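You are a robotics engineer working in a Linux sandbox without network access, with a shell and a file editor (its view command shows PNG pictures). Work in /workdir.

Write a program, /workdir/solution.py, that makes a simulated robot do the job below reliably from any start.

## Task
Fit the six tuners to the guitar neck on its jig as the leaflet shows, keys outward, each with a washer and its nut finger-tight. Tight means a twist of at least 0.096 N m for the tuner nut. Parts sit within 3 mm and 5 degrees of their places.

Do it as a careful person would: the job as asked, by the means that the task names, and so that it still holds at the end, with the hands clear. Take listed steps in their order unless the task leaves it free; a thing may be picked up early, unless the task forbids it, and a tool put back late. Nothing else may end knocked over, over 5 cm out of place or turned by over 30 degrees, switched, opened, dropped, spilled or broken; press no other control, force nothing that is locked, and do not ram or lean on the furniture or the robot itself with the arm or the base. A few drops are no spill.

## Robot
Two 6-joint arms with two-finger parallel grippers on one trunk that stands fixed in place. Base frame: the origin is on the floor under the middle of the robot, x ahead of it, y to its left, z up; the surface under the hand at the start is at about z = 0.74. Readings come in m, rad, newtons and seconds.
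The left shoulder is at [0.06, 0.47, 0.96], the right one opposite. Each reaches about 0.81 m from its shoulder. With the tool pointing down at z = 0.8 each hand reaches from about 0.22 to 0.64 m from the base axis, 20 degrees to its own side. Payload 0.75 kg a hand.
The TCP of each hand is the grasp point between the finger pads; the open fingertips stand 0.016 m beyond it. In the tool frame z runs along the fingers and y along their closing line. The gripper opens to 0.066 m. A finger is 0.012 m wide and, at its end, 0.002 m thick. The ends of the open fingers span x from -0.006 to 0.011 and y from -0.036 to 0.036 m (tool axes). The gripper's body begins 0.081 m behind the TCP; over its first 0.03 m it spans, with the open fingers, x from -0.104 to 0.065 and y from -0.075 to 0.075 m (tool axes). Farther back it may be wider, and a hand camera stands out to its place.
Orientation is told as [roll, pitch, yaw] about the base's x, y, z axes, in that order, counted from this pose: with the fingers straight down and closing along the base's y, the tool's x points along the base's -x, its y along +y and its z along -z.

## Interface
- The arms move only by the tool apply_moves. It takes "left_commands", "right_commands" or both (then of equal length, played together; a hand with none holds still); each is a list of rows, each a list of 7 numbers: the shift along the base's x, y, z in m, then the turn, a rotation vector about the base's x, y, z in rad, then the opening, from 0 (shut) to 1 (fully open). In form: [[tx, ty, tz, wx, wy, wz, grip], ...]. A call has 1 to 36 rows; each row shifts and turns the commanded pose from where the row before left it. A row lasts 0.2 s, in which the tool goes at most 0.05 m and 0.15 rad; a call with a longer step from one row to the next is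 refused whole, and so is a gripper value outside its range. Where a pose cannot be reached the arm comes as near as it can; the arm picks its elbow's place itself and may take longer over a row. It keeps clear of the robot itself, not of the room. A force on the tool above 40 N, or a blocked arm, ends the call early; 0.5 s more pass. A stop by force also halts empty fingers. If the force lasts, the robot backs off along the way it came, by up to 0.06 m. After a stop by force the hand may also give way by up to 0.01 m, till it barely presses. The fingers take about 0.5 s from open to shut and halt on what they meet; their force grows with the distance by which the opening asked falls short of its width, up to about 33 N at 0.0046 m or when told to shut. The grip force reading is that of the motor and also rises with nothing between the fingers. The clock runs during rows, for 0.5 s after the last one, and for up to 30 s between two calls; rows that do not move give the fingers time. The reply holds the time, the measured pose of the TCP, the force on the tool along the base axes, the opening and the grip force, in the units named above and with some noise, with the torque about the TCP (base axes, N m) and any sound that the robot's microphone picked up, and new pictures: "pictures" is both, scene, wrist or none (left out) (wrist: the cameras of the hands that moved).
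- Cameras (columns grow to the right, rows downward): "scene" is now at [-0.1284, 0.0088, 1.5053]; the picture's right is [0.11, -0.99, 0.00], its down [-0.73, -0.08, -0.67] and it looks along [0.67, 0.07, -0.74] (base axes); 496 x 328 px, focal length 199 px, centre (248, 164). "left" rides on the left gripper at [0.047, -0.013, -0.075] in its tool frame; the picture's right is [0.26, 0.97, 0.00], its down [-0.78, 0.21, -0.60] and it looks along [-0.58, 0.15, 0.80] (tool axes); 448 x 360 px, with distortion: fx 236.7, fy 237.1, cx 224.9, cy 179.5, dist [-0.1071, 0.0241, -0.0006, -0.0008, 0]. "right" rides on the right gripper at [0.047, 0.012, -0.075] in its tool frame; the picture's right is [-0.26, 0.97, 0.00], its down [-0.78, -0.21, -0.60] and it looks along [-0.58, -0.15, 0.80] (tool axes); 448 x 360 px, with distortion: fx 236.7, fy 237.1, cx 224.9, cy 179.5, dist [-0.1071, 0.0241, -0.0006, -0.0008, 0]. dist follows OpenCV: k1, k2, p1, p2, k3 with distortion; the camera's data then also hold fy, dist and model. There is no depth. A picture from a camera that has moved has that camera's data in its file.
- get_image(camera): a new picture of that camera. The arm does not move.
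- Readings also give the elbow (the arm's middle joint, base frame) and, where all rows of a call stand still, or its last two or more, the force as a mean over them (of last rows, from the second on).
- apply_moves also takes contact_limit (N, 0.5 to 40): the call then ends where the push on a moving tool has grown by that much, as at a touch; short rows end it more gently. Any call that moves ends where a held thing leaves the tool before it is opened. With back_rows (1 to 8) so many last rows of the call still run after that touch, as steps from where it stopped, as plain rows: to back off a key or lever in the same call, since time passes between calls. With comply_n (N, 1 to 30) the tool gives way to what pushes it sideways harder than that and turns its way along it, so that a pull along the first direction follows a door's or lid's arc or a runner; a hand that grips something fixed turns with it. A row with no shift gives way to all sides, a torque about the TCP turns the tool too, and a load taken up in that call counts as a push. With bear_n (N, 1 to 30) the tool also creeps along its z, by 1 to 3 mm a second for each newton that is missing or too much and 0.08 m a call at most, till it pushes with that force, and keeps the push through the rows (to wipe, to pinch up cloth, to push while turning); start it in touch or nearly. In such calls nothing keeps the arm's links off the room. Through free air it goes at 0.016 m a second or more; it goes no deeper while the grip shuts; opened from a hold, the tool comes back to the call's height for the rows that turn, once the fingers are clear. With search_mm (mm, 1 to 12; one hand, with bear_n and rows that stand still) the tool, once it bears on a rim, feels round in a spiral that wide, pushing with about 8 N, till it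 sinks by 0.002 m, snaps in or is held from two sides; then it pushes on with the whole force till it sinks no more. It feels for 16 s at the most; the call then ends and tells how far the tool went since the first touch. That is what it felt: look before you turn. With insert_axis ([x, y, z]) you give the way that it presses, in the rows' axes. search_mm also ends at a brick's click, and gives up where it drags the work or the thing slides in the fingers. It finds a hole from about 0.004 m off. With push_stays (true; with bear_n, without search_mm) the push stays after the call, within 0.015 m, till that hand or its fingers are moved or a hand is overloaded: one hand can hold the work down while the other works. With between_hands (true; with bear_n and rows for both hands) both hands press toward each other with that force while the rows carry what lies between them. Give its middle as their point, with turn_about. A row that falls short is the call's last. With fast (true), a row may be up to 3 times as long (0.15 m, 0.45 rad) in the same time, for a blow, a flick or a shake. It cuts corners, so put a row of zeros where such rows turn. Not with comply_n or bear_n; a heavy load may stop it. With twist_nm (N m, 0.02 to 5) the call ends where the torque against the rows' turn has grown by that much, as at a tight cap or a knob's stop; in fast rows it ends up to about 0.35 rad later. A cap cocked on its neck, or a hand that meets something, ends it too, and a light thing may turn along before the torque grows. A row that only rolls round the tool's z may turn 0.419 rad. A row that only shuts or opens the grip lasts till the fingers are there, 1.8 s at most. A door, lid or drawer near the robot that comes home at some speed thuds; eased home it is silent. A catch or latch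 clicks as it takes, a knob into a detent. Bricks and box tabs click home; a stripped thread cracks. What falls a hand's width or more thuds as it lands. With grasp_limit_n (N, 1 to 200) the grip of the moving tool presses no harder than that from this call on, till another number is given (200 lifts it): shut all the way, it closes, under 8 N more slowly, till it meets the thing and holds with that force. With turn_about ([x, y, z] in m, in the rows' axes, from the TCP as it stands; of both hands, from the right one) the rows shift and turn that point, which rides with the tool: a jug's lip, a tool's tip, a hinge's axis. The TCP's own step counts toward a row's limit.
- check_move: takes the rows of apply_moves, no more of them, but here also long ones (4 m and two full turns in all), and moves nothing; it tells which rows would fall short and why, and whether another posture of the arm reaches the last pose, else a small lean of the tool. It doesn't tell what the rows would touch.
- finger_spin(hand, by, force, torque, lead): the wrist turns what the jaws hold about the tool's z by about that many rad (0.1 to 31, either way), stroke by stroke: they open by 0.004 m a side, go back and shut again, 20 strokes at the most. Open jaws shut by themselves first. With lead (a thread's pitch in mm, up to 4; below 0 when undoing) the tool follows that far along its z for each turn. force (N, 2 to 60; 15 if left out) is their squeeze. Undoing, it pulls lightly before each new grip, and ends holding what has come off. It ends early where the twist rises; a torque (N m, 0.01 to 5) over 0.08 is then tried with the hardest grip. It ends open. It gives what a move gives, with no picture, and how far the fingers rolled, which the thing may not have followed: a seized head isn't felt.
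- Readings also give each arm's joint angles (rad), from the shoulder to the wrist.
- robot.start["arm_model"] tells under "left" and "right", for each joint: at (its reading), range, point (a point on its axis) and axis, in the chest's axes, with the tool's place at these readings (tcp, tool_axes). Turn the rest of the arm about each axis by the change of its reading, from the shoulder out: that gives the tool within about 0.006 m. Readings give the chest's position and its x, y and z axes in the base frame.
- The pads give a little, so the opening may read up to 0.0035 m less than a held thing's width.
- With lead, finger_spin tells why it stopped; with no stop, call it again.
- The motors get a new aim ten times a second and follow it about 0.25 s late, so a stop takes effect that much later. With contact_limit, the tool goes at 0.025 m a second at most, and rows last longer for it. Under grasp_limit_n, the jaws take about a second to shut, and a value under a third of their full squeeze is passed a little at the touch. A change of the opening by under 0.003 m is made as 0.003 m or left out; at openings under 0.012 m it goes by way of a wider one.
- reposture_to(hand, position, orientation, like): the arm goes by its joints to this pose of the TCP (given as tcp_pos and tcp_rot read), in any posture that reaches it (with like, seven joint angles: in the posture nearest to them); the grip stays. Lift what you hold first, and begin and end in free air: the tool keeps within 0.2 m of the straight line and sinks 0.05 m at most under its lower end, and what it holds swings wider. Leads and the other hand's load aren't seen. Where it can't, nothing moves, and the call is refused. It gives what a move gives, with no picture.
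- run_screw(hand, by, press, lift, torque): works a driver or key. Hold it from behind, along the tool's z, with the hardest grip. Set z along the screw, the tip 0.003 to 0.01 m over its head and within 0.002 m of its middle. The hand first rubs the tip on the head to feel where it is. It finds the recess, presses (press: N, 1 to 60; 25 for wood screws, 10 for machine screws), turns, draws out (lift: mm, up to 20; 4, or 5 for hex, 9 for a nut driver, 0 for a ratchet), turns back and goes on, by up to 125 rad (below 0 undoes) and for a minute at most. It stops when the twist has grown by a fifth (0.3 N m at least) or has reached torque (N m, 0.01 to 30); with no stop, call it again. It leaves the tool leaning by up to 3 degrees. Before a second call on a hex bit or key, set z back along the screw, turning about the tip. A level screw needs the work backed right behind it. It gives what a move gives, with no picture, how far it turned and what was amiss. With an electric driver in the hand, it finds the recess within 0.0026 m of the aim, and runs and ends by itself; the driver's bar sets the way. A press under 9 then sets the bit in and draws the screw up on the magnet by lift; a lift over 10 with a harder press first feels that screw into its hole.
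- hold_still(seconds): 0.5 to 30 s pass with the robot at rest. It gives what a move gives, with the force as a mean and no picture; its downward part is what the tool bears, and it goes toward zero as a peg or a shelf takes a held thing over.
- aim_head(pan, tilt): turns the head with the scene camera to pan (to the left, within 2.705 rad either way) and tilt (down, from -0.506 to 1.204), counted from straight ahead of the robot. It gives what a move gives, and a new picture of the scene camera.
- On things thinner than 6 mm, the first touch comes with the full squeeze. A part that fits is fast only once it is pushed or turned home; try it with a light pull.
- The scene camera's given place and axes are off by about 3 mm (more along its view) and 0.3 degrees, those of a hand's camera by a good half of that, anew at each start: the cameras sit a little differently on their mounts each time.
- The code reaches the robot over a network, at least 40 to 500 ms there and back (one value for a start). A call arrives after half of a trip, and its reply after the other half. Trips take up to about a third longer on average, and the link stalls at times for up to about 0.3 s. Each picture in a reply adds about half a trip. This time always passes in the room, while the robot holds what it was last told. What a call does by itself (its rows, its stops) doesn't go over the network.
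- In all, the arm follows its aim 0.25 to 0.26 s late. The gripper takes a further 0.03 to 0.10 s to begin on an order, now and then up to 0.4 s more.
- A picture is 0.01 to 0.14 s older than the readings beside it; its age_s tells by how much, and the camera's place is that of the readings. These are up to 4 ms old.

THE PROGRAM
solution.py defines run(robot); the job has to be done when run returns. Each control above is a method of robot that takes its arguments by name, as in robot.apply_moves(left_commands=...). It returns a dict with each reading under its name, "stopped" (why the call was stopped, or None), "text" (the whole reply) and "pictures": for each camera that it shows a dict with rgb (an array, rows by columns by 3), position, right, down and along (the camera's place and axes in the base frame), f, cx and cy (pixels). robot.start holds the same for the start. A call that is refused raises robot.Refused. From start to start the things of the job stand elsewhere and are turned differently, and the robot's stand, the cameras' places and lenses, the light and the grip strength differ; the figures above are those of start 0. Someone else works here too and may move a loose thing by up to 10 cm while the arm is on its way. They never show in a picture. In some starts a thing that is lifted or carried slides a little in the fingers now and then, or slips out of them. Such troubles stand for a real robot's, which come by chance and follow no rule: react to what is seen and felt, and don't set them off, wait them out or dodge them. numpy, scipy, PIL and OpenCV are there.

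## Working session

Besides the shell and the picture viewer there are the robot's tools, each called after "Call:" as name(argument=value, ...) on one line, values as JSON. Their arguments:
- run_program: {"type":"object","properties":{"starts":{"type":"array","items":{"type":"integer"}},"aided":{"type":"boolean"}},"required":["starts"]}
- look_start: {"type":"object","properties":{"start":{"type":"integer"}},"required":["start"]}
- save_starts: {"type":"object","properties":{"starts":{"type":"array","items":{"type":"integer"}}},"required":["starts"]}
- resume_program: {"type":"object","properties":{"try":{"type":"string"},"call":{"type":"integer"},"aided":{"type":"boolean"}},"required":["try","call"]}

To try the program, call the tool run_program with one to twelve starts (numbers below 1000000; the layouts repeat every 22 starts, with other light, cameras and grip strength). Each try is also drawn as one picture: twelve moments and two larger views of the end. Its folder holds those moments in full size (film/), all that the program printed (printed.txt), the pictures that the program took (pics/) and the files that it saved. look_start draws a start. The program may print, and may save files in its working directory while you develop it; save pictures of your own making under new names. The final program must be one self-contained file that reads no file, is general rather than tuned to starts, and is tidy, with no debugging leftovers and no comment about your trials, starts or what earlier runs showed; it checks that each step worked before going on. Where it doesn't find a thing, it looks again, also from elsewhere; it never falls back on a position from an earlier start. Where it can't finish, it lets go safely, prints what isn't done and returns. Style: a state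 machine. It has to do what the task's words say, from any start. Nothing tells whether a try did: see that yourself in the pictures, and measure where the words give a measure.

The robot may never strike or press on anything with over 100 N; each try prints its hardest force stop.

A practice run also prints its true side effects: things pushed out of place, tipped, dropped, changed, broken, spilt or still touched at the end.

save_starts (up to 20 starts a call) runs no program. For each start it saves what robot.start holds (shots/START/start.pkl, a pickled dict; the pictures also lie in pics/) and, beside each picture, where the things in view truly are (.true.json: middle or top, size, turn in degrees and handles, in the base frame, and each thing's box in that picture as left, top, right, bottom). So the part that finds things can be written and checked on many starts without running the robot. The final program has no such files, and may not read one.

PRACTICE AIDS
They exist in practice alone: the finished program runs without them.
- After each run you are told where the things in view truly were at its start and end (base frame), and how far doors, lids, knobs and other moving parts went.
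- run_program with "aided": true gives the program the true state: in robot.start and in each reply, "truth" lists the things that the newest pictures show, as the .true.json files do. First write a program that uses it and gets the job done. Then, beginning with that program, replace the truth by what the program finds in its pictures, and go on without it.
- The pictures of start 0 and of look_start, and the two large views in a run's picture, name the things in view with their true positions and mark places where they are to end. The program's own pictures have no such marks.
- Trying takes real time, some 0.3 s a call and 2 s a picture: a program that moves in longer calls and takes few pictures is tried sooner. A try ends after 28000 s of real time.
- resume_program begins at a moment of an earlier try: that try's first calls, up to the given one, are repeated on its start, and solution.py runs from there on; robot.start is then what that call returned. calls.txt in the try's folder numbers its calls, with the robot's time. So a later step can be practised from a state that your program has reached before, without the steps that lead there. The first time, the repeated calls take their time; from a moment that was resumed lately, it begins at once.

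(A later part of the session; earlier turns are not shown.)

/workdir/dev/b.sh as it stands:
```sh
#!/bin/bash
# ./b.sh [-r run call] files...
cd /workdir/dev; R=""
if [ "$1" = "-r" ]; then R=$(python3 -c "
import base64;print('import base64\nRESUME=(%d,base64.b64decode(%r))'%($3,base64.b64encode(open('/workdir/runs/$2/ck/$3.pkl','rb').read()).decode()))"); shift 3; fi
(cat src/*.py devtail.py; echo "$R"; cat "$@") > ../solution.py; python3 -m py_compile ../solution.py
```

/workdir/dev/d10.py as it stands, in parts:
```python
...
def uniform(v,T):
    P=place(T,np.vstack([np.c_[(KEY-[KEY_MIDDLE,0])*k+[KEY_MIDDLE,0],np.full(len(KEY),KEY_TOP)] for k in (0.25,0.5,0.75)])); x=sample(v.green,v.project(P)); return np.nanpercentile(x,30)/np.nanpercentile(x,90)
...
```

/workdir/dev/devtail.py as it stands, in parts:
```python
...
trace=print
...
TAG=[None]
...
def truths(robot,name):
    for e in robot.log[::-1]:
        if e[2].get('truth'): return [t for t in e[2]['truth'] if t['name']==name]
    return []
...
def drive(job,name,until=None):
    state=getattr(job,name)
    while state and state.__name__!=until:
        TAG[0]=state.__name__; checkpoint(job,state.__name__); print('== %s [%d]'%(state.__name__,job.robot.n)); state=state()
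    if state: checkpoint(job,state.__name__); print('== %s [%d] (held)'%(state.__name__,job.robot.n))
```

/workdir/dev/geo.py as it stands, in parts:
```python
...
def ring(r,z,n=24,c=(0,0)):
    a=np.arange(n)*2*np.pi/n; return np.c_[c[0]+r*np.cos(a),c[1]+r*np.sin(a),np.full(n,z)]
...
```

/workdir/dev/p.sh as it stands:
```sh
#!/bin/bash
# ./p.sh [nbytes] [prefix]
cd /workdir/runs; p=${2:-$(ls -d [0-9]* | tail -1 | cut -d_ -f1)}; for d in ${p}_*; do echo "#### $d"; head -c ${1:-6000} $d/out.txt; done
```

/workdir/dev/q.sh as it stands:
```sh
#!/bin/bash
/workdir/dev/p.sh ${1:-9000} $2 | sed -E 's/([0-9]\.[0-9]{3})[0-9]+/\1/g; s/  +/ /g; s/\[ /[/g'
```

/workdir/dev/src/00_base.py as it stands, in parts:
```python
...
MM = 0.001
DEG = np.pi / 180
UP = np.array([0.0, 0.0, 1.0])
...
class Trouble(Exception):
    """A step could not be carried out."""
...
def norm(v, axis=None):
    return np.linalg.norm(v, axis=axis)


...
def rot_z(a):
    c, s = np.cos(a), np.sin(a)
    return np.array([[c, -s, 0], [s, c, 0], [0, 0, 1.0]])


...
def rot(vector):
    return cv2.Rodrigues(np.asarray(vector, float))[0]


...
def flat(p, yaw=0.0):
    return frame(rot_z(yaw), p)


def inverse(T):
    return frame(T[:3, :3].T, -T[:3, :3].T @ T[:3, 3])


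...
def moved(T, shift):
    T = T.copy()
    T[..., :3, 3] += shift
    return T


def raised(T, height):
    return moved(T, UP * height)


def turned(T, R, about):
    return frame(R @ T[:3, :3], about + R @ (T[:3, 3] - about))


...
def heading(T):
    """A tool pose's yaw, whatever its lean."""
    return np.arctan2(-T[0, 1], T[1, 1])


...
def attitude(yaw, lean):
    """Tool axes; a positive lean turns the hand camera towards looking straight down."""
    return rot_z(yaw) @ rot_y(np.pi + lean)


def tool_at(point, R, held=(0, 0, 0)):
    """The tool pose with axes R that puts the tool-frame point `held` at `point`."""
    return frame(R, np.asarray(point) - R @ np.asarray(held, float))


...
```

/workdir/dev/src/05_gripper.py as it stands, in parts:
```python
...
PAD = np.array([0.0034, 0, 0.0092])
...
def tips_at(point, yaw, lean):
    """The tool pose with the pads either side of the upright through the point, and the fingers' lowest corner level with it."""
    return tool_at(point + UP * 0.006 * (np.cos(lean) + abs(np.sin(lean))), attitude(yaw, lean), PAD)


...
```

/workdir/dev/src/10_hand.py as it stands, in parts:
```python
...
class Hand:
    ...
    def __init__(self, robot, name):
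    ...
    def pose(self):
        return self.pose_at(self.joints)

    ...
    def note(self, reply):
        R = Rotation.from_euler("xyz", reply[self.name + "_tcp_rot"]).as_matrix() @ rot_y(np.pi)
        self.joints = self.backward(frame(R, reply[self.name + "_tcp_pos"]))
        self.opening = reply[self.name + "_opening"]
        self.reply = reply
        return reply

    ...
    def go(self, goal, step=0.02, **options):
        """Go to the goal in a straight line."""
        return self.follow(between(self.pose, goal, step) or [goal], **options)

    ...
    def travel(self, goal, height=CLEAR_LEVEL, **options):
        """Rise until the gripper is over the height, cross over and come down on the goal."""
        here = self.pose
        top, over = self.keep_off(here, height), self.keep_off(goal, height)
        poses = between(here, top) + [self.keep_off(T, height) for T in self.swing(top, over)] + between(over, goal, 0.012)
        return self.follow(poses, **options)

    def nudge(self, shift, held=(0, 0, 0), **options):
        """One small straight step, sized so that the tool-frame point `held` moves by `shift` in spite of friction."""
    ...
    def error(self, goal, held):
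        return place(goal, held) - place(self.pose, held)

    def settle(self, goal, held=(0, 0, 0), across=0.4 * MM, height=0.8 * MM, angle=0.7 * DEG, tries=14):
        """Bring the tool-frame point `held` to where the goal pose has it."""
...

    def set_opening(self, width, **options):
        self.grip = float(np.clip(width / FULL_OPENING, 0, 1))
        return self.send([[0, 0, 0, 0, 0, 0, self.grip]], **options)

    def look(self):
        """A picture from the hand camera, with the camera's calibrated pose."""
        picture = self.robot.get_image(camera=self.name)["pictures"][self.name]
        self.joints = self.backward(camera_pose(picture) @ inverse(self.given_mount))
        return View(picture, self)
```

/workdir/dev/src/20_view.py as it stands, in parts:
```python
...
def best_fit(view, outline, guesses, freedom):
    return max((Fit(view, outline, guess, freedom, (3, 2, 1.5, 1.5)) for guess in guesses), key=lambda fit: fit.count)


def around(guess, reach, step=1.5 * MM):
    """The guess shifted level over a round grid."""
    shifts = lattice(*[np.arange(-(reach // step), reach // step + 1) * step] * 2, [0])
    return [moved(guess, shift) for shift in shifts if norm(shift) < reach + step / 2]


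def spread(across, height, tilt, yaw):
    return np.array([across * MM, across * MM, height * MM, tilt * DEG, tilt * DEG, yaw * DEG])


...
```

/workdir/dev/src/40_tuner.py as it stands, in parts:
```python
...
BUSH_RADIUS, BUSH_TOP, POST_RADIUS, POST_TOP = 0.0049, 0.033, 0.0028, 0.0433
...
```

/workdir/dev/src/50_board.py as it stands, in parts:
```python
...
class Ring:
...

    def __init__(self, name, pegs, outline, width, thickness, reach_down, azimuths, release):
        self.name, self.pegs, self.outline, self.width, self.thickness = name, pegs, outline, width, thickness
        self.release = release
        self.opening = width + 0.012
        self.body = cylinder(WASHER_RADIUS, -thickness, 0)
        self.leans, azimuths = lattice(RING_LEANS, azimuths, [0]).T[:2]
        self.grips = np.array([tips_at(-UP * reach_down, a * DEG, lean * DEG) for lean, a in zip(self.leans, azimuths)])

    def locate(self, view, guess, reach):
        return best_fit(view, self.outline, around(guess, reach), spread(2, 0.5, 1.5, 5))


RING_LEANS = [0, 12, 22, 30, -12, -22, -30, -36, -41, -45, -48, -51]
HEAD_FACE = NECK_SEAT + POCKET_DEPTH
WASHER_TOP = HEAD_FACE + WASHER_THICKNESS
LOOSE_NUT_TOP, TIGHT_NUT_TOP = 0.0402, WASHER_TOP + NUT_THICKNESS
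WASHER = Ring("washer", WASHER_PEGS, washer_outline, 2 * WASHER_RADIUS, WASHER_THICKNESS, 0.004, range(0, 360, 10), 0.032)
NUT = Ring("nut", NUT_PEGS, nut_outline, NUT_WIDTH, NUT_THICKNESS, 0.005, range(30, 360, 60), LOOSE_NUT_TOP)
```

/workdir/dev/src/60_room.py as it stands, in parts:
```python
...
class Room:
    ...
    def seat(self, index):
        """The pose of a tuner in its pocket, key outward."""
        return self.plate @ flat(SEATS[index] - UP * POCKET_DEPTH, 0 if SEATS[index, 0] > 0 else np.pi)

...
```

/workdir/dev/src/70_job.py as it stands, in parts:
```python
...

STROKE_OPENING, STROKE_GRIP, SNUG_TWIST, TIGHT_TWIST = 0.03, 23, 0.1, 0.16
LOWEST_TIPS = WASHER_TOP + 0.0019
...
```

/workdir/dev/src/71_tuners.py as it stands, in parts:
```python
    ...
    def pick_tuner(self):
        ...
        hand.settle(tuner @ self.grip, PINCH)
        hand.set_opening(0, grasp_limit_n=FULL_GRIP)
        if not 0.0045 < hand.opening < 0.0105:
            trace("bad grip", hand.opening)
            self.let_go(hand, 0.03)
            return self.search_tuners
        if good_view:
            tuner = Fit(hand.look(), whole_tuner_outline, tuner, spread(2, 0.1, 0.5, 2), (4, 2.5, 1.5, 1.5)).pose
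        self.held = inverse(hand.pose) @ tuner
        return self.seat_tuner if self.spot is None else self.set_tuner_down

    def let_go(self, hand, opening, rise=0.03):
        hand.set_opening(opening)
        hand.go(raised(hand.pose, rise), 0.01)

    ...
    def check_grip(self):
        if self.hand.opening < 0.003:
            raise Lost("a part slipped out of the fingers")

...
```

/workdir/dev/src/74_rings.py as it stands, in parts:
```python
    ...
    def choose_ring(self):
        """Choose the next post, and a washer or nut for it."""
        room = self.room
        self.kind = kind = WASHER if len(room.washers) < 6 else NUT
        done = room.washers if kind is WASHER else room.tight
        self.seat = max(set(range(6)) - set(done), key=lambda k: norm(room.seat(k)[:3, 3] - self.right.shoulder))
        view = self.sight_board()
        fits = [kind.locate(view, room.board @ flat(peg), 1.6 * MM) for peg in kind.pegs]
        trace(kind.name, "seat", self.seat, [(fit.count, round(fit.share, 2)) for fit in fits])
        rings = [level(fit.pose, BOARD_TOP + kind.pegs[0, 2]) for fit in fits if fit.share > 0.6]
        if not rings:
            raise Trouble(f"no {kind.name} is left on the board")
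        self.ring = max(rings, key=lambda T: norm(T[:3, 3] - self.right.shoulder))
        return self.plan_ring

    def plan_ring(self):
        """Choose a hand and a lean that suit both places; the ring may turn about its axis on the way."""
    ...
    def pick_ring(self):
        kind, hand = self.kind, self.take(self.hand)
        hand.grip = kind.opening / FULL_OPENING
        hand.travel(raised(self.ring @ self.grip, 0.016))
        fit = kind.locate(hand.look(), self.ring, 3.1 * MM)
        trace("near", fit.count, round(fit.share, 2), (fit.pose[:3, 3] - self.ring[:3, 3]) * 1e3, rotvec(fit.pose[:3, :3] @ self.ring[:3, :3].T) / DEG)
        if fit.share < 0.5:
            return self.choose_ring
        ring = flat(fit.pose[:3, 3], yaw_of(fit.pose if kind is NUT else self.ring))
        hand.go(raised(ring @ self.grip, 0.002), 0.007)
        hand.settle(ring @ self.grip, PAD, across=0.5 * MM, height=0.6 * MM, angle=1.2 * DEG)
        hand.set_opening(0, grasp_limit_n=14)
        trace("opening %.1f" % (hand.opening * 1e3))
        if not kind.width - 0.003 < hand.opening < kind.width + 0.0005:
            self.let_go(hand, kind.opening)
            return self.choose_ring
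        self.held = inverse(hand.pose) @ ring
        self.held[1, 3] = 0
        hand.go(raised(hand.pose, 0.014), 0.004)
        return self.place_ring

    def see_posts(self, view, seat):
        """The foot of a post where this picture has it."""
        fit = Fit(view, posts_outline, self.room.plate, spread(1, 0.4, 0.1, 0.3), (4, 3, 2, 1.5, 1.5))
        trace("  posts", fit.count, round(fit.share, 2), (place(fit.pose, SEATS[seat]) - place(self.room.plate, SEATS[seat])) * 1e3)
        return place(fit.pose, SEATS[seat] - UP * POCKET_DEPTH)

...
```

View /workdir/v/t.png

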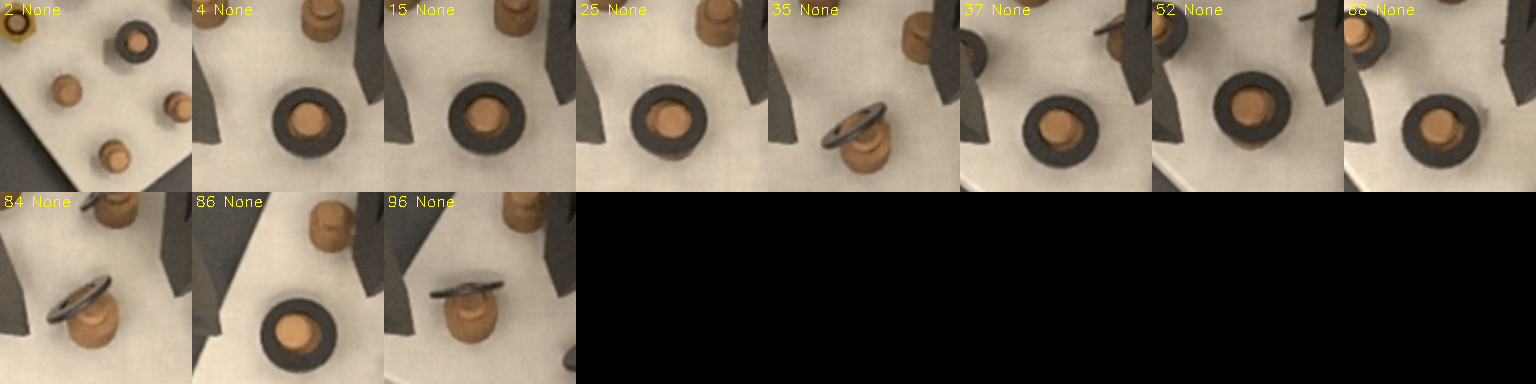

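```bash
cd /workdir/dev
python3 - <<'EOF'
import re
def sub(f,a,b,n=1):
    s=open(f).read(); assert s.count(a)>=1,(f,a); open(f,'w').write(s.replace(a,b) if n==0 else s.replace(a,b,n))
sub('src/10_hand.py','''    def set_opening(self, width, **options):''','''    def straddle(self, goal, width, tolerance):
        """Settle with the jaws narrowed round a part. Moving them shakes the joints, so the place is checked after that."""
        for k in range(8):
            self.settle(goal, PAD, across=0.5 * MM, height=0.7 * MM, angle=1.5 * DEG if k == 0 else np.pi, tries=8)
            self.set_opening(width + (0.0045, 0.008)[k % 2])
            if (np.abs(self.error(goal, PAD) @ rot_z(heading(goal))) < tolerance).all():
                break

    def set_opening(self, width, **options):''')
sub('src/50_board.py','''    def __init__(self, name, pegs, outline, width, thickness, reach_down, azimuths, release):
        self.name, self.pegs, self.outline, self.width, self.thickness = name, pegs, outline, width, thickness
        self.release = release
''','''    def __init__(self, name, pegs, outline, width, thickness, reach_down, azimuths, release, shut):
        self.name, self.pegs, self.outline, self.width, self.thickness = name, pegs, outline, width, thickness
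        self.release, self.shut = release, shut
''')
sub('src/50_board.py','''spread(2, 0.5, 1.5, 5))
''','''spread(2, 0.5, 1.5, 5))

    def pinched(self, view, guess):
        """The pose of a ring in the pinch, in which it may have tipped towards a finger."""
        tips = [rot(rot_z(heading(view.tool))[:, 0] * angle * DEG) for angle in (0, -12, 12, -24, 24)]
        return best_fit(view, self.outline, [turned(T, R, T[:3, 3]) for T in around(guess, 1.6 * MM) for R in tips], spread(1.5, 1, 5, 5))
''')
sub('src/50_board.py','range(0, 360, 10), 0.032)','range(0, 360, 10), 0.032, 0.0145)')
sub('src/50_board.py','LOOSE_NUT_TOP)\n','LOOSE_NUT_TOP, 0)\n')
sub('src/74_rings.py','''        hand.settle(ring @ self.grip, PAD, across=0.5 * MM, height=0.6 * MM, angle=1.2 * DEG)
        hand.set_opening(0, grasp_limit_n=14)
        trace("opening %.1f" % (hand.opening * 1e3))
        if not kind.width - 0.003 < hand.opening < kind.width + 0.0005:
            self.let_go(hand, kind.opening)
            return self.choose_ring
        self.held = inverse(hand.pose) @ ring
        self.held[1, 3] = 0
        hand.go(raised(hand.pose, 0.014), 0.004)
        return self.place_ring
''','''        for attempt in range(4):
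            n = self.robot.n
            hand.straddle(ring @ self.grip, kind.width, np.array([1.8, 0.5, 1.3]) * MM)
            hand.set_opening(kind.shut, grasp_limit_n=RING_GRIP)
            fit = kind.pinched(hand.look(), ring)
            tip = abs(np.arcsin(fit.pose[:3, 2] @ hand.pose[:3, 1]))
            trace("  shut", self.robot.n - n, hand.error(ring @ self.grip, PAD) @ rot_z(heading(hand.pose)) * 1e3, "op %.1f" % (hand.opening * 1e3), "share %.2f tip %.0f" % (fit.share, tip / DEG), [t['tilt'] for t in truths(self.robot, 'fibre washer') if norm(t['centre'][:2] - ring[:2, 3]) < 0.012])
            if kind.width - 0.0026 < hand.opening < kind.width + 0.0005 and tip < (9 + 3 * attempt) * DEG:
                self.held = inverse(hand.pose) @ ring
                self.held[1, 3] = 0
                self.least_opening = kind.width - 0.003
                hand.go(raised(hand.pose, 0.014), 0.004)
                return self.place_ring
            hand.set_opening(kind.opening)
        hand.go(raised(hand.pose, 0.03), 0.01)
        raise Trouble(f"a {kind.name} can't be gripped on its peg")
''')
sub('src/74_rings.py','if fit.share > 0.6]','if fit.share > 0.6 and fit.count > 25]')
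sub('src/71_tuners.py','if self.hand.opening < 0.003:','if self.hand.opening < self.least_opening:')
sub('src/71_tuners.py','''        self.held = inverse(hand.pose) @ tuner
''','''        self.held, self.least_opening = inverse(hand.pose) @ tuner, 0.003
''')
sub('src/70_job.py','STROKE_OPENING, STROKE_GRIP','RING_GRIP = 10\nSTROKE_OPENING, STROKE_GRIP')
EOF
cat > main3.py <<'EOF'
@dev
def run(job,name):
    for h,t in ((job.left,[0,0,0]),(job.right,[0.36,-0.71,0])):
        h.tip=np.array(t)*MM; h.mount=flat(-h.tip)@h.mount
    drive(job,name)
EOF
./b.sh -r 033_start7 469 main3.py
```

```text
(no output)
```

Call:
resume_program(try="033_start7", call=469, aided=true)

```text
start 7: the program ran to its end; ended at 2630 s after 911 calls; force stops 0; side effects: none; picture: runs/041_start7/film.png
truly, at the start (base frame, m): guitar neck middle [0.248, 0.327, 0.754], turned -87.0 degrees; tuner middle [0.549, -0.098, 0.762], turned -51.0 degrees; fibre washer middle [0.427, -0.203, 0.761], turned -97.0 degrees; tuner middle [0.401, -0.385, 0.762], turned 83.0 degrees; fibre washer middle [0.461, -0.207, 0.761], turned -97.0 degrees; tuner middle [0.337, -0.317, 0.762], turned -59.0 degrees; fibre washer middle [0.495, -0.211, 0.761], turned -97.0 degrees; tuner middle [0.335, -0.176, 0.762], turned 41.0 degrees; fibre washer middle [0.423, -0.237, 0.761], turned -97.0 degrees; tuner middle [0.64, -0.169, 0.762], turned 9.0 degrees; fibre washer middle [0.457, -0.241, 0.761], turned -97.0 degrees; tuner middle [0.282, -0.406, 0.762], turned -30.0 degrees; tuner nut middle [0.419, -0.271, 0.763], turned -97.0 degrees; tuner nut middle [0.453, -0.275, 0.763], turned -97.0 degrees; tuner nut middle [0.487, -0.278, 0.763], turned -97.0 degrees; tuner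 nut middle [0.415, -0.304, 0.763], turned -97.0 degrees
truly, at the end (base frame, m): guitar neck middle [0.394, 0.197, 0.778], turned -90.0 degrees; tuner middle [0.353, -0.034, 0.774], turned -90.0 degrees; fibre washer middle [0.368, -0.034, 0.779], turned 155.0 degrees; tuner middle [0.432, -0.034, 0.774], turned 90.0 degrees; fibre washer middle [0.418, -0.034, 0.779], turned 19.0 degrees; fibre washer middle [0.418, 0.004, 0.779], turned -137.0 degrees; tuner middle [0.353, 0.004, 0.774], turned -92.0 degrees; fibre washer middle [0.418, -0.073, 0.779], turned -66.0 degrees; tuner middle [0.432, -0.072, 0.774], turned 90.0 degrees; fibre washer middle [0.368, 0.004, 0.779], turned -117.0 degrees; tuner nut middle [0.418, 0.004, 0.783], turned 127.0 degrees; tuner nut middle [0.368, 0.004, 0.783], turned 92.0 degrees; peg board middle [0.447, -0.262, 0.752], turned -97.0 degrees; tail block middle [0.358, 0.895, 0.76], turned 0.0 degrees; neck block middle [0.458, 0.89, 0.76], turned 0.0 degrees
```

```bash
cd /workdir/dev; ./q.sh 9000
```

```text
#### 041_start7
== choose_ring [469]
relocate 1.0 [-0.41 -0.12 -1.09] 0.022
washer seat 4 [(14, 0.74), (23, 0.38), (24, 0.39), (45, 0.74), (45, 0.74), (18, 0.3)]
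== plan_ring [471]
plan right [454.85 -248.61] lean 0.0 yaws 133 180.0 cost 1.00
== pick_ring [471]
near 48 0.79 [-0.78 0.4 -0.17] [-0.73 -0.22 -6.29]
 shut 30 [0.05 -1.16 -0.31] op 17.4 share 0.70 tip 1 [1]
== place_ring [506]
in hand 45 1.0 [-0.56 -0.03 0.29] [0.25 -0.89 0.19]
 posts 54 0.58 [0.06 -0.38 -0.12]
 settled True [-0.19 -0.2 0.6 ]
in hand 44 0.98 [-0.13 -0.04 0.21] [0.22 -0.68 0.04]
 posts 36 0.55 [0.27 -0.45 -0.03]
 settled True [-0.11 -0.16 -0.31]
 down to -0.3 [0.73 -0.23 0.3 ] op 17.4
== check_washer [540]
 posts 84 0.59 [-0.25 -0.77 0.05]
washer 32 0.97 [-0.78 0.21 27.59] [([0.417, -0.072, 0.779], 0)]
== next_step [542]
== choose_ring [542]
relocate 1.0 [-2.78 -1.84 -1.01] 1.068
washer seat 3 [(46, 0.75), (20, 0.38), (20, 0.41), (46, 0.75), (19, 0.31), (20, 0.33)]
== plan_ring [544]
plan right [421.54 -213.05] lean 12.0 yaws 34 290.0 cost 0.73
== pick_ring [544]
near 45 0.74 [0.23 0.18 -0.16] [-0.03 0.32 -6.23]
 shut 10 [-2.13 -0.71 -0.64] op 17.4 share 0.85 tip 8 [0]
== place_ring [558]
in hand 42 0.93 [-2.36 -0.2 -0.3 ] [0.06 0.13 -0.03]
 posts 64 0.53 [0.13 0.14 0.04]
 settled True [0.13 -0.08 -0.05]
in hand 45 1.0 [-0.04 -0.01 0.17] [-0.05 0.04 -0.01]
 posts 61 0.51 [0.14 -0.14 -0.01]
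 settled True [0.27 -0.02 -0.35]
 down to 0.4 [-0.01 -0.97 -0.44] op 17.4
== check_washer [573]
 posts 94 0.53 [-0.06 -0.38 -0.04]
washer 38 0.97 [-0.2 -0.24 27.38] [([0.368, -0.034, 0.779], 0)]
== next_step [575]
== choose_ring [575]
relocate 1.0 [0.56 -0.07 -1.14] -0.112
washer seat 5 [(9, 0.43), (24, 0.39), (23, 0.38), (44, 0.72), (25, 0.41), (18, 0.3)]
== plan_ring [577]
plan right [418.81 -246.89] lean 12.0 yaws 124 320.0 cost 0.79
== pick_ring [577]
near 41 0.67 [-0.8 0.35 -0.25] [-0.37 -0.05 -5.97]
 shut 8 [0.85 -1.42 0.45] op 17.0 share 0.76 tip 12 [1]
 shut 11 [0.44 -1.61 0.49] op 17.0 share 0.60 tip 9 [6]
== place_ring [602]
in hand 39 0.87 [-0.52 -0.18 0.01] [0.35 -0.11 -0.04]
 posts 24 0.34 [-0.14 0.64 -0.04]
 settled True [-0.47 0.16 -0.76]
in hand 44 0.98 [0.03 0.01 0.03] [0.36 -0.27 -0.02]
 posts 19 0.3 [-0.62 0.3 -0.02]
 settled True [0.23 0.01 0.26]
 down to -1.1 [0.23 0.61 1.06] op 17.0
== check_washer [624]
 posts 58 0.43 [-0.09 -0.63 0.32]
washer 35 0.9 [0.14 0.46 27.36] [([0.368, -0.072, 0.779], 0)]
== next_step [626]
== choose_ring [626]
relocate 1.0 [-1.13 -0.49 -0.9 ] 0.452
nut seat 0 [(40, 0.51), (53, 0.74), (63, 0.95), (38, 0.49), (43, 0.6), (56, 0.72)]
== plan_ring [628]
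plan right [481.38 -287.81] lean 12.0 yaws -6 260.0 cost 0.79
== pick_ring [628]
near 68 0.87 [0.3 0.64 -0.21] [-0.38 -0.64 0.4 ]
 shut 4 [0.23 -0.52 1.79] op 13.6 share 0.80 tip 3 []
== place_ring [636]
in hand 38 0.78 [-0.19 0.04 -0.03] [-0.32 -0.17 -0.27]
 posts 31 0.5 [-0.49 0.01 -0.04]
 settled True [0.03 0.44 0.93]
in hand 32 0.65 [-0.05 -0.02 0.03] [0.05 -0.12 0.3 ]
 posts 33 0.7 [0.01 -0. -0.04]
 settled True [0.15 -0.06 0.27]
 down to -0.2 [0.35 0.11 0.15] op 13.6
== plan_strokes [662]
strokes right lean -14.999 from 350.0 span 129.999 cost 0.77
== check_nut [663]
 posts 55 0.46 [-0.03 -0.1 0.16]
nut 62 0.95 [-0.23 -1.21 41.07] [-1.15 0.1 -1.75] expected 40.2 [([0.418, 0.003, 0.789], 0)]
== grip_nut [665]
top 41.07 yaw 439 True 2 [-1.17 1.53 -0.3 ] op 13.6
== turn_nut [667]
 turned 88 [1.65 -1.01 -0.3 ] op 13.3 [0.14, 0.01, 0.15] [(0.789, 81.0)]
== grip_nut [670]
top 40.83 yaw 471 True 3 [-0.57 2.84 1.36] op 13.9
== turn_nut [673]
 turned 120 [3.72 -0.25 2.24] op 13.3 [0.24, -0.02, 0.14] [(0.788, -39.0)]
== grip_nut [676]
top 40.49 yaw 470 True 2 [-1.72 -0.46 -1. ] op 13.6
== turn_nut [678]
 turned 120 [0.69 -0.37 -0.53] op 13.3 [0.13, 0.03, 0.11] [(0.788, -159.0)]
== grip_nut [681]
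top 40.16 yaw 470 True 2 [-0.75 -2.33 0.61] op 13.9
== turn_nut [683]
 turned 120 [-0.23 -0.48 0.82] op 13.3 [0.18, 0.04, 0.11] [(0.788, 80.0)]
== grip_nut [686]
top 39.82 yaw 470 True 1 [-0.59 -0.28 -0.6 ] op 13.6
== turn_nut [687]
 turned 120 [0.64 -0.7 -0.33] op 13.3 [0.15, 0.06, 0.11] [(0.787, -40.0)]
== grip_nut [690]
top 39.49 yaw 470 True 1 [-0.71 -1.32 -0.64] op 13.6
== turn_nut [691]
 turned 120 [0.14 -0.53 -0.48] op 13.3 [0.18, -0.03, 0.12] [(0.787, -160.0)]
== grip_nut [694]
top 39.16 yaw 471 True 1 [-0.79 -0.52 -1.21] op 13.6
== turn_nut [695]
 turned 120 [0.04 -0.72 -1.11] op 13.3 [0.14, 0.03, 0.12] [(0.787, 80.0)]
== grip_nut [698]
top 38.82 yaw 471 True 4 [-1.07 -1.34 -1.23] op 13.6
== turn_nut [702]
 turned 120 [-0.14 -0.42 -0.9 ] op 13.3 [0.07, 0.01, 0.07] [(0.786, -40.0)]
== grip_nut [705]
top 38.49 yaw 470 True 1 [-1.3 -0.33 0.15] op 13.6
== turn_nut [706]
 turned 120 [0.96 -0.88 0.58] op 13.3 [0.13, 0.02, 0.11] [(0.786, -159.0)]
== grip_nut [709]
top 38.16 yaw 470 True 2 [0.45 -0.42 2.94] op 13.9
== turn_nut [711]
 turned 120 [2.07 -0.69 2.31] op 13.3 [0.23, -0.02, 0.14] [(0.787, 81.0)]
== grip_nut [714]
top 37.82 yaw 470 True 1 [-1.14 -0.83 -1.73] op 13.6
== turn_nut [715]
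 turned 120 [0.34 -1.1 -1.58] op 13.3 [0.11, 0.0, 0.08] [(0.785, -39.0)]
== grip_nut [718]
top 37.49 yaw 471 True 9 [-0.82 -0.98 -0.61] op 13.6
== turn_nut [727]
 turned 120 [0.71 -0.54 -0.3 ] op 13.3 [0.13, -0.01, 0.12] [(0.785, -160.0)]
== grip_nut [730]
top 37.16 yaw 471 True 1 [-0.32 -1.46 -0.19] op 13.6
== turn_nut [731]
 turned 120 [-0.22 -0.14 -0.2 ] op 13.0 [0.15, 0.05, 0.1] [(0.785, 80.0)]
== grip_nut [734]
top 36.82 yaw 470 True 4 [-0.99 1.09 -0.14] op 13.6
== turn_nut [738]
 turned 120 [1.52 -0.61 0.26] op 13.3 [0.11, -0.01, 0.11] [(0.784, -40.0)]
== grip_nut [741]
top 36.49 yaw 470 True 2 [0.06 -0.7 -0.65] op 13.6
== turn_nut [743]
 turned 120 [0.8 -0.56 -0.14] op 13.3 [0.18, 0.04, 0.09] [(0.784, -160.0)]
== grip_nut [746]
top 36.16 yaw 470 True 6 [-0.8 1.22 0.36] op 13.6
== turn_nut [752]
 turned 120 [2.2 -0.95 0.61] op 13.3 [0.13, 0.05, 0.1] [(0.784, 80.0)]
== grip_nut [755]
top 35.82 yaw 470 True 7 [-0.29 -0.48 -2.25] op 13.6
== turn_nut [762]
 turned 119 [0.58 -0.5 -2. ] op 13.3 [0.14, 0.01, 0.1] [(0.783, -39.0)]
== grip_nut [765]
top 35.49 yaw 470 True 2 [-0.63 -0.89 -0.78] op 13.6
== turn_nut [767]
 turned 121 [0.29 -0.68 -0.38] op 13.3 [0.15, 0.09, 0.09] [(0.783, -160.0)]
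== grip_nut [770]
top 35.16 yaw 470 True 1 [-1.12 -0.52 -0.58] op 13.6
== turn_nut [771]
 turned 120 [-0.5 -0.23 -0.34] op 14.3 [0.09, -0.06, 0.13] [(0.783, 126.0)]
== grip_nut [774]
top 34.82 yaw 470 True 2 [-0.97 0.39 0.71] op 14.9
== turn_nut [776]
 turned 28 [-0.49 -0.09 0.64] op 14.3 [-0.05, 0.12, 0.28] [(0.783, 125.0)]
== leave_nut [777]
== check_nut [780]
 posts 59 0.5 [-0.52 0.29 0.14]
nut 49 0.74 [0.23 -0.14 34.17] [-0.03 -0.07 13.48] expected 34.7 [([0.418, 0.004, 0.783], 0)]
== next_step [781]
== choose_ring [781]
relocate 1.0 [-0.14 -0.27 -0.64] -0.052
nut seat 1 [(52, 0.72), (60, 0.77), (33, 0.42), (57, 0.73), (46, 0.64), (48, 0.62)]
== plan_ring [783]
plan right [477.96 -321.67] lean 12.0 yaws 54 270.0 cost 0.68
== pick_ring [783]
near 65 0.83 [-0.08 0.52 -0.17] [-0.03 -0.54 0.42]
 shut 7 [1.03 -0.82 -0.34] op 13.6 share 0.71 tip 12 []
 shut 3 [1.31 -0.97 -0.31] op 13.6 share 0.68 tip 4 []
== place_ring [798]
in hand 38 0.76 [-0.1 0.04 0.01] [-0.12 0.06 -0.43]
 posts 61 0.63 [0.11 0.23 -0.01]
 settled True [0.25 -0.01 -1.03]
in hand 32 0.64 [0.04 -0.08 -0.03] [0.19 0.19 0.15]
 posts 55 0.62 [0.15 0. 0.04]
 settled True [-0.09 -0.26 -0.24]
 down to 0.4 [0.14 0.17 -0.44] op 13.6
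== plan_strokes [807]
strokes left lean 0.0 from 150.0 span 309.999 cost 0.39
== check_nut [809]
 posts 46 0.47 [0.46 0.07 -0.09]
nut 66 0.9 [0.3 0.01 39.61] [-0.51 -0.35 0.91] expected 40.2 [([0.368, 0.004, 0.789], 0)]
== grip_nut [811]
top 39.61 yaw 451 True 2 [0.21 -0.4 0.1 ] op 13.9
== turn_nut [813]
 turned 301 [0.82 0.07 0.93] op 13.3 [-0.14, -0.12, 0.09] [(0.788, -179.0)]
== grip_nut [818]
top 38.77 yaw 450 True 2 [0.97 -0.67 0.6 ] op 13.9
== turn_nut [820]
 turned 300 [0.87 -0.21 1.73] op 13.3 [-0.19, -0.09, 0.11] [(0.787, -119.0)]
== grip_nut [825]
top 37.94 yaw 450 True 1 [0.43 -1.4 -0.23] op 13.9
== turn_nut [826]
 turned 300 [0.69 -0.1 0.57] op 13.3 [0.03, -0.09, 0.12] [(0.786, -59.0)]
== grip_nut [831]
top 37.11 yaw 451 True 1 [0.65 -1.04 -0.39] op 13.9
== turn_nut [832]
 turned 300 [0.92 0.13 0.57] op 13.3 [0.1, 0.02, 0.12] [(0.785, 1.0)]
== grip_nut [837]
top 36.27 yaw 450 True 7 [-0.15 1.52 -2.26] op 13.6
== turn_nut [844]
 turned 300 [-0.78 0.76 -1.13] op 13.3 [-0.09, -0.12, 0.13] [(0.785, 61.0)]
== grip_nut [849]
top 35.44 yaw 450 True 2 [0.63 -0.39 0.1 ] op 13.9
== turn_nut [851]
 turned 300 [0.71 -0.39 1.15] op 13.3 [-0.02,
```

```bash
cd /workdir/dev; grep -n -A200 'turn_nut \[851' ../runs/041_start7/out.txt | grep -v '== \(grip\|turn\)_nut' | sed -E 's/^[0-9]+-//; s/([0-9]\.[0-9]{2})[0-9]+/\1/g; s/  +/ /g; s/\[ /[/g' | grep -v '^top\|posts\|settled\|in hand' | awk '/turned/{if($2>100 && $0 !~ /op 14/ && $0 !~ /0.783/) next} {print}' | cut -c1-200 | head -120
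```

```text
 [868] apply_moves stopped: stopped in row 11 (left hand): the torque grew by the amount asked; the commanded pose is now the measured one
 turned 77 [-0.93 0.27 -0.56] op 13.3 [-0.06, 0.0, -0.16] [(0.78, 105.0)]
 turned 27 [-0.89 -0.48 -0.56] op 14.6 [0.05, 0.1, 0.38] [(0.78, 91.0)]
== leave_nut [881]
== check_nut [884]
nut 35 0.6 [-0.25 -0.28 33.5 ] [-0.19 0.11 12.32] expected 33.5 [([0.36, 0.00, 0.78], 0)]
== next_step [885]
== choose_ring [885]
relocate 1.0 [-0.28 0.47 -1.12] -0.24
nut seat 2 [(57, 0.73), (55, 0.76), (33, 0.42), (57, 0.73), (51, 0.65), (9, 0.82)]
== plan_ring [888]
plan right [447.19 -283.92] lean 12.0 yaws -6 190.0 cost 0.71
== pick_ring [888]
near 71 0.91 [0.05 -0.01 -0.16] [0.01 -0.76 0.17]
 shut 9 [0.19 -0.04 -0.25] op 13.6 share 0.90 tip 8 []
== place_ring [901]
 down to 0.3 [0.27 -0.74 -0.26] op 13.6
== plan_strokes [933]
strokes right lean 0.0 from 255.0 span 249.99 cost 0.40
== check_nut [934]
nut 58 0.77 [0.11 0.26 40.03] [-0.44 -0.54 0.05] expected 40.2 [([0.41, -0.03, 0.78], 0)]
 [997] apply_moves stopped: stopped in row 5 (right hand): the torque grew by the amount asked; the commanded pose is now the measured one
 turned 28 [-1.23 -0.57 -0.41] op 13.3 [-0.14, 0.0, -0.15] [(0.78, 77.0)]
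 turned 28 [-0.93 0.61 -1.43] op 14.9 [0.16, 0.03, 0.23] [(0.78, 70.0)]
== leave_nut [1002]
== check_nut [1005]
nut 46 0.71 [0.1 -0.31 34.06] [0.15 -0.06 20.79] expected 33.9 [([0.41, -0.03, 0.78], 0)]
== next_step [1006]
== choose_ring [1006]
relocate 1.0 [-1.39 -0.64 -0.93] -0.49
nut seat 4 [(61, 0.78), (40, 0.51), (33, 0.42), (60, 0.77), (44, 0.61), (29, 0.47)]
== plan_ring [1008]
plan right [441.99 -318.23] lean 12.0 yaws -7 170.0 cost 0.70
== pick_ring [1008]
near 64 0.82 [0.07 0.17 -0.22] [-0.29 -0.27 0.91]
 shut 16 [0.25 0.03 -0.04] op 13.6 share 0.78 tip 3 []
== place_ring [1028]
 down to 0.3 [0.24 -0.25 -0.28] op 13.6
== plan_strokes [1056]
strokes right lean 0.0 from 270.0 span 249.99 cost 0.34
== check_nut [1057]
nut 60 0.8 [-0.38 0.11 40.71] [-0.74 -0.03 4.86] expected 40.2 [([0.41, -0.07, 0.78], 0)]
== leave_nut [1137]
== check_nut [1140]
nut 55 0.96 [-0.07 0.05 34.42] [0.24 -0.08 -19.38] expected 34.1 [([0.41, -0.07, 0.78], 0)]
 [1146] apply_moves stopped: stopped in row 3 (right hand): the torque grew by the amount asked; the commanded pose is now the measured one
 turned 4 [-0.73 -1.99 0.62] op 13.6 [-0.13, 0.15, 0.0] [(0.78, 41.0)]
 turned 28 [-1.01 0.03 -2.7 ] op 14.9 [0.03, -0.08, 0.12] [(0.78, 40.0)]
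== leave_nut [1151]
== check_nut [1154]
nut 56 0.86 [0.1 0. 34.46] [-0.11 0.23 30.41] expected 34.3 [([0.41, -0.07, 0.78], 0)]
== next_step [1155]
== choose_ring [1155]
relocate 1.0 [-0.6 -0.65 -0.86] -0.55
nut seat 3 [(53, 0.8), (40, 0.56), (32, 0.41), (57, 0.73), (33, 0.46), (37, 0.47)]
== plan_ring [1157]
plan right [411.33 -281.19] lean 12.0 yaws -6 290.0 cost 0.67
== pick_ring [1157]
near 61 0.78 [0.05 0.18 -0.19] [-0.07 -0.63 -0.43]
 shut 5 [0.19 -0.01 -0.23] op 13.6 share 0.77 tip 3 []
== place_ring [1166]
 down to -0.1 [0.17 -0.02 0.09] op 13.6
== plan_strokes [1190]
strokes right lean 0.0 from 275.0 span 249.99 cost 0.34
== check_nut [1191]
nut 65 0.9 [0.87 -0.14 40.38] [-0.7 -0.33 0.85] expected 40.2 [([0.36, -0.03, 0.78], 0)]
```

```bash
cd /workdir/dev; tail -n 62 ../runs/041_start7/out.txt | grep -v '== \(grip\|turn\)_nut' | sed -E 's/([0-9]\.[0-9]{3})[0-9]+/\1/g; s/  +/ /g; s/\[ /[/g' | cut -c1-200; grep -n 'turned' ../runs/041_start7/out.txt | grep -B3 -A3 -n 'op 1[45]' | sed -E 's/  +/ /g' | sed -n '14,40p' | cut -c1-120; tail -5 ../runs/041_start7/printed.txt; ls ../runs/041_start7
```

```text
 posts 55 0.69 [0.57 -0.11 -0.15]
 settled True [0.06 0.29 0.27]
in hand 33 0.67 [0.07 0. -0.12] [0.25 0.33 0.2 ]
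 posts 37 0.54 [-0.01 0.2 -0.06]
 settled True [-0.09 0.05 0.22]
 down to 0.3 [0.06 -0.19 -0.27] op 13.6
== plan_strokes [1305]
strokes right lean 0.0 from 285.0 span 249.999 cost 0.32
== check_nut [1306]
 posts 85 0.59 [-0.67 0.08 -0.38]
nut 62 0.85 [0.29 0.17 39.91] [-0.37 -0.36 0.01] expected 40.2 []
top 39.91 yaw 500 True 3 [-0.36 -0.71 0.59] op 13.9
 turned 215 [-0.02 -0.65 1.46] op 13.3 [0.03, -0.06, 0.16] []
top 39.32 yaw 525 True 3 [-0.15 -0.74 0.47] op 13.9
 turned 240 [0.02 -0.03 1.46] op 13.3 [0.07, -0.11, 0.16] []
top 38.65 yaw 525 True 3 [-0.92 -0.84 -1.63] op 13.9
 turned 240 [0.08 -1.07 -0.59] op 13.3 [-0.08, -0.01, 0.19] []
top 37.98 yaw 525 True 3 [-0.75 -0.94 -1.06] op 13.9
 turned 240 [0.12 -0.65 -0.27] op 13.3 [0.18, 0.02, 0.06] []
top 37.32 yaw 525 True 3 [-0.32 -0.95 -0.39] op 13.9
 turned 240 [-0.32 -0.56 0.48] op 13.3 [-0.06, 0.0, 0.11] []
top 36.65 yaw 526 True 6 [-0.47 -1.2 -0.52] op 13.9
 turned 240 [-0.09 -0.13 0.31] op 13.3 [0.09, -0.09, 0.17] []
top 35.98 yaw 526 True 6 [-0.78 -1.07 -0.9 ] op 13.9
 turned 241 [0.07 -0.39 -0.35] op 13.3 [-0.07, 0.03, 0.12] []
top 35.31 yaw 525 True 2 [-2.22 -0.38 -1.94] op 13.9
 turned 239 [0.62 -1.86 -1.15] op 13.3 [-0.09, 0.03, 0.11] []
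top 34.65 yaw 526 True 4 [1.22 -1.32 1.31] op 13.6
 turned 240 [-0.3 1.6 1.13] op 13.3 [0.15, -0.18, 0.2] []
top 33.98 yaw 525 True 2 [-2.76 -0.49 -0.97] op 13.6
 [1371] apply_moves stopped: stopped in row 9 (right hand): the torque grew by the amount asked; the commanded pose is now the measured one
 turned 57 [-1.63 0.86 -0.88] op 13.6 [0.16, 0.04, -0.06] []
top 33.82 yaw 529 True 1 [-0.58 -0.9 -0.5 ] op 14.3
 turned 28 [1.15 -2.32 -0.94] op 15.2 [0.18, -0.08, 0.19] []
== leave_nut [1375]
== check_nut [1378]
 posts 70 0.51 [-0.89 -0.18 -0.08]
nut 59 0.91 [-0.07 -0.29 34.15] [-0.31 0.3 -26.79] expected 33.7 []
== next_step [1379]
== finish [1379]
30-256: turned 235 [ 0.08 -2.88 0.45] op 13.3 [-0.07, -0.1, 0.16] [(0.788, -134.0)]
31-260: turned 240 [ 0.18 -2.4 -0.76] op 13.3 [-0.1, 0.03, 0.14] [(0.787, -14.0)]
32-264: turned 240 [ 0.41 -2.38 0.64] op 13.3 [-0.02, -0.07, 0.11] [(0.787, 106.0)]
--
37-284: turned 240 [ 0.54 -1.62 -1.27] op 13.3 [-0.11, -0.11, 0.16] [(0.783, -14.0)]
38-288: turned 240 [ 0.28 -1.46 -2.85] op 13.3 [-0.23, 0.05, 0.28] [(0.783, 106.0)]
39-293: turned 28 [-1.23 -0.57 -0.41] op 13.3 [-0.14, 0.0, -0.15] [(0.784, 77.0)]
40:297: turned 28 [-0.93 0.61 -1.43] op 14.9 [0.16, 0.03, 0.23] [(0.783, 70.0)]
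41-327: turned 205 [-0.03 -2.21 1.96] op 13.3 [0.11, -0.25, 0.1] [(0.788, -119.0)]
42-331: turned 240 [0.36 0.58 1.7 ] op 13.3 [0.1, 0.0, 0.08] [(0.788, 1.0)]
43-335: turned 240 [ 0.95 -0.89 2.63] op 13.3 [-0.01, 0.06, 0.1] [(0.787, 121.0)]
--
49-359: turned 240 [ 0.76 -0.35 1.75] op 13.3 [-0.13, -0.04, 0.15] [(0.783, 121.0)]
50-363: turned 240 [ 0.82 -8.88 0.54] op 13.3 [-0.05, 0.15, 0.18] [(0.783, 41.0)]
51-374: turned 4 [-0.73 -1.99 0.62] op 13.6 [-0.13, 0.15, 0.0] [(0.783, 41.0)]
52:378: turned 28 [-1.01 0.03 -2.7 ] op 14.9 [0.03, -0.08, 0.12] [(0.783, 40.0)]
53-408: turned 195 [ 1.07 -2.74 1.73] op 13.3 [0.22, -0.24, 0.16] [(0.788, 6.0)]
54-412: turned 240 [ 0.51 -0.27 0.2 ] op 13.3 [0.08, -0.08, 0.12] [(0.788, 126.0)]
55-416: turned 240 [ 0.19 -1.57 -0.14] op 13.3 [-0.1, -0.01, 0.18] [(0.787, -114.0)]
--
71-509: turned 239 [ 0.62 -1.86 -1.15] op 13.3 [-0.09, 0.03, 0.11] []
72-513: turned 240 [-0.3 1.6 1.13] op 13.3 [0.15, -0.18, 0.2] []
73-518: turned 57 [-1.63 0.86 -0.88] op 13.6 [0.16, 0.04, -0.06] []
74:522: turned 28 [ 1.15 -2.32 -0.94] op 15.2 [0.18, -0.08, 0.19] []
calls.txt
ck
film
film.png
log.pkl
out.txt
pics
printed.txt
solution.py
views.pkl
```

View /workdir/runs/041_start7/film.png

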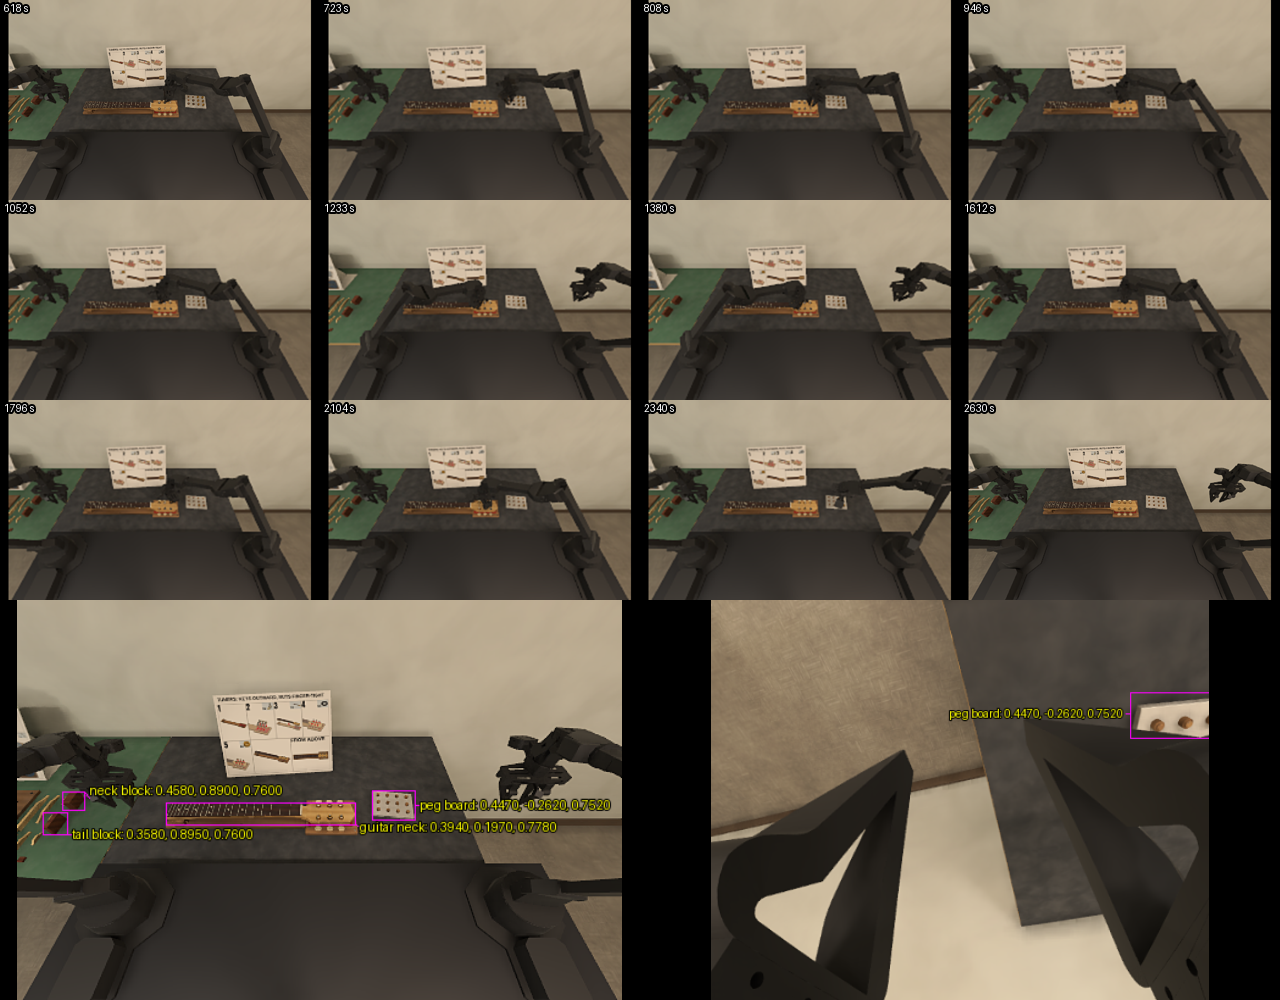

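```bash
cd /workdir/dev
cat > w15.py <<'EOF'
@dev
def run(job,name):
    room,hand,robot=job.room,job.right,job.robot
    for h,t in ((job.left,[0,0,0]),(job.right,[0.36,-0.71,0])):
        h.tip=np.array(t)*MM; h.mount=flat(-h.tip)@h.mount
    rng=np.random.default_rng(1)
    job.choose_ring(); job.plan_ring(); job.pick_ring(); job.lean=0; job.yaw=30*DEG
    foot=room.seat(job.seat)[:3,3]
    def tr(): return [(t['centre'],t['tilt']) for t in truths(robot,'fibre washer') if norm(t['centre'][:2]-foot[:2])<0.012]
    def at(h): return tool_at(foot+UP*(h+0.0016),attitude(job.yaw,0),job.held[:3,3])
    hand.travel(at(POST_TOP+0.008)); hand.settle(at(POST_TOP+0.003),job.held[:3,3],1*MM,1*MM,1.5*DEG)
    for k in range(14):
        v=hand.look(); fit=WASHER.locate(v,hand.pose@job.held,4.6*MM); job.held=inverse(hand.pose)@fit.pose
        if k==0: foot=job.see_posts(v,job.seat)
        a=rng.uniform(0,6.28); r=(0.6,1.0,1.5,2.0)[k%4]*MM; off=np.array([r*np.cos(a),r*np.sin(a),0])
        hand.settle(moved(at(BUSH_TOP+0.003),off),job.held[:3,3],0.3*MM,1*MM,np.pi,25)
        hand.set_opening(0.028); e=-hand.error(at(BUSH_TOP),job.held[:3,3])*1e3; hand.note(robot.hold_still(seconds=1)); TAG[0]='dropped'; hand.look(); TAG[0]=None
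        print(k,'sh %.2f'%fit.share,'off',off[:2]*1e3,'at release',e,tr())
        for j in range(4):
            if tr() and tr()[0][0][2]<0.7805: break
            yaw=job.yaw+(j%2)*np.pi/2; G=tips_at(foot+UP*(WASHER_TOP+0.0015),yaw,0)
            hand.go(raised(G,0.002)); hand.straddle(G,0.02,np.array([1.8,0.6,1.3])*MM); hand.set_opening(0.0175,grasp_limit_n=4); o=hand.opening; t=tr(); hand.set_opening(0.028); TAG[0]='coax'; hand.look(); TAG[0]=None
            print('    coax',j,'op %.1f'%(o*1e3),t,tr())
        else: break
        depth=(0.0,0.001,0.002)[k%3]
        for j in range(3):
            G=tips_at(foot+UP*(HEAD_FACE),job.yaw,0)
            hand.go(raised(G,0.003)); hand.straddle(raised(G,0.002),0.02,np.array([1.8,0.6,1.3])*MM)
            for _ in range(3+j): hand.nudge(np.r_[0.7*hand.error(G,PAD)[:2],-0.001],PAD)
            z=hand.error(G,PAD)*1e3; hand.set_opening(0.0145,grasp_limit_n=10); o=hand.opening; t=tr()
            print('    repick',z,'op %.1f'%(o*1e3),t)
            if o>0.0155: break
            hand.set_opening(0.028)
        else: break
        job.held=inverse(hand.pose)@flat(foot+UP*WASHER_TOP)
        for _ in range(10):
            if (hand.pose@job.held)[2,3]>foot[2]+BUSH_TOP+0.004: break
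            hand.nudge(np.r_[0.7*hand.error(at(0),job.held[:3,3])[:2],0.002],job.held[:3,3])
        print('    lifted op %.1f'%(hand.opening*1e3),tr())
EOF
./b.sh -r 033_start7 469 w15.py
```

```text
(no output)
```

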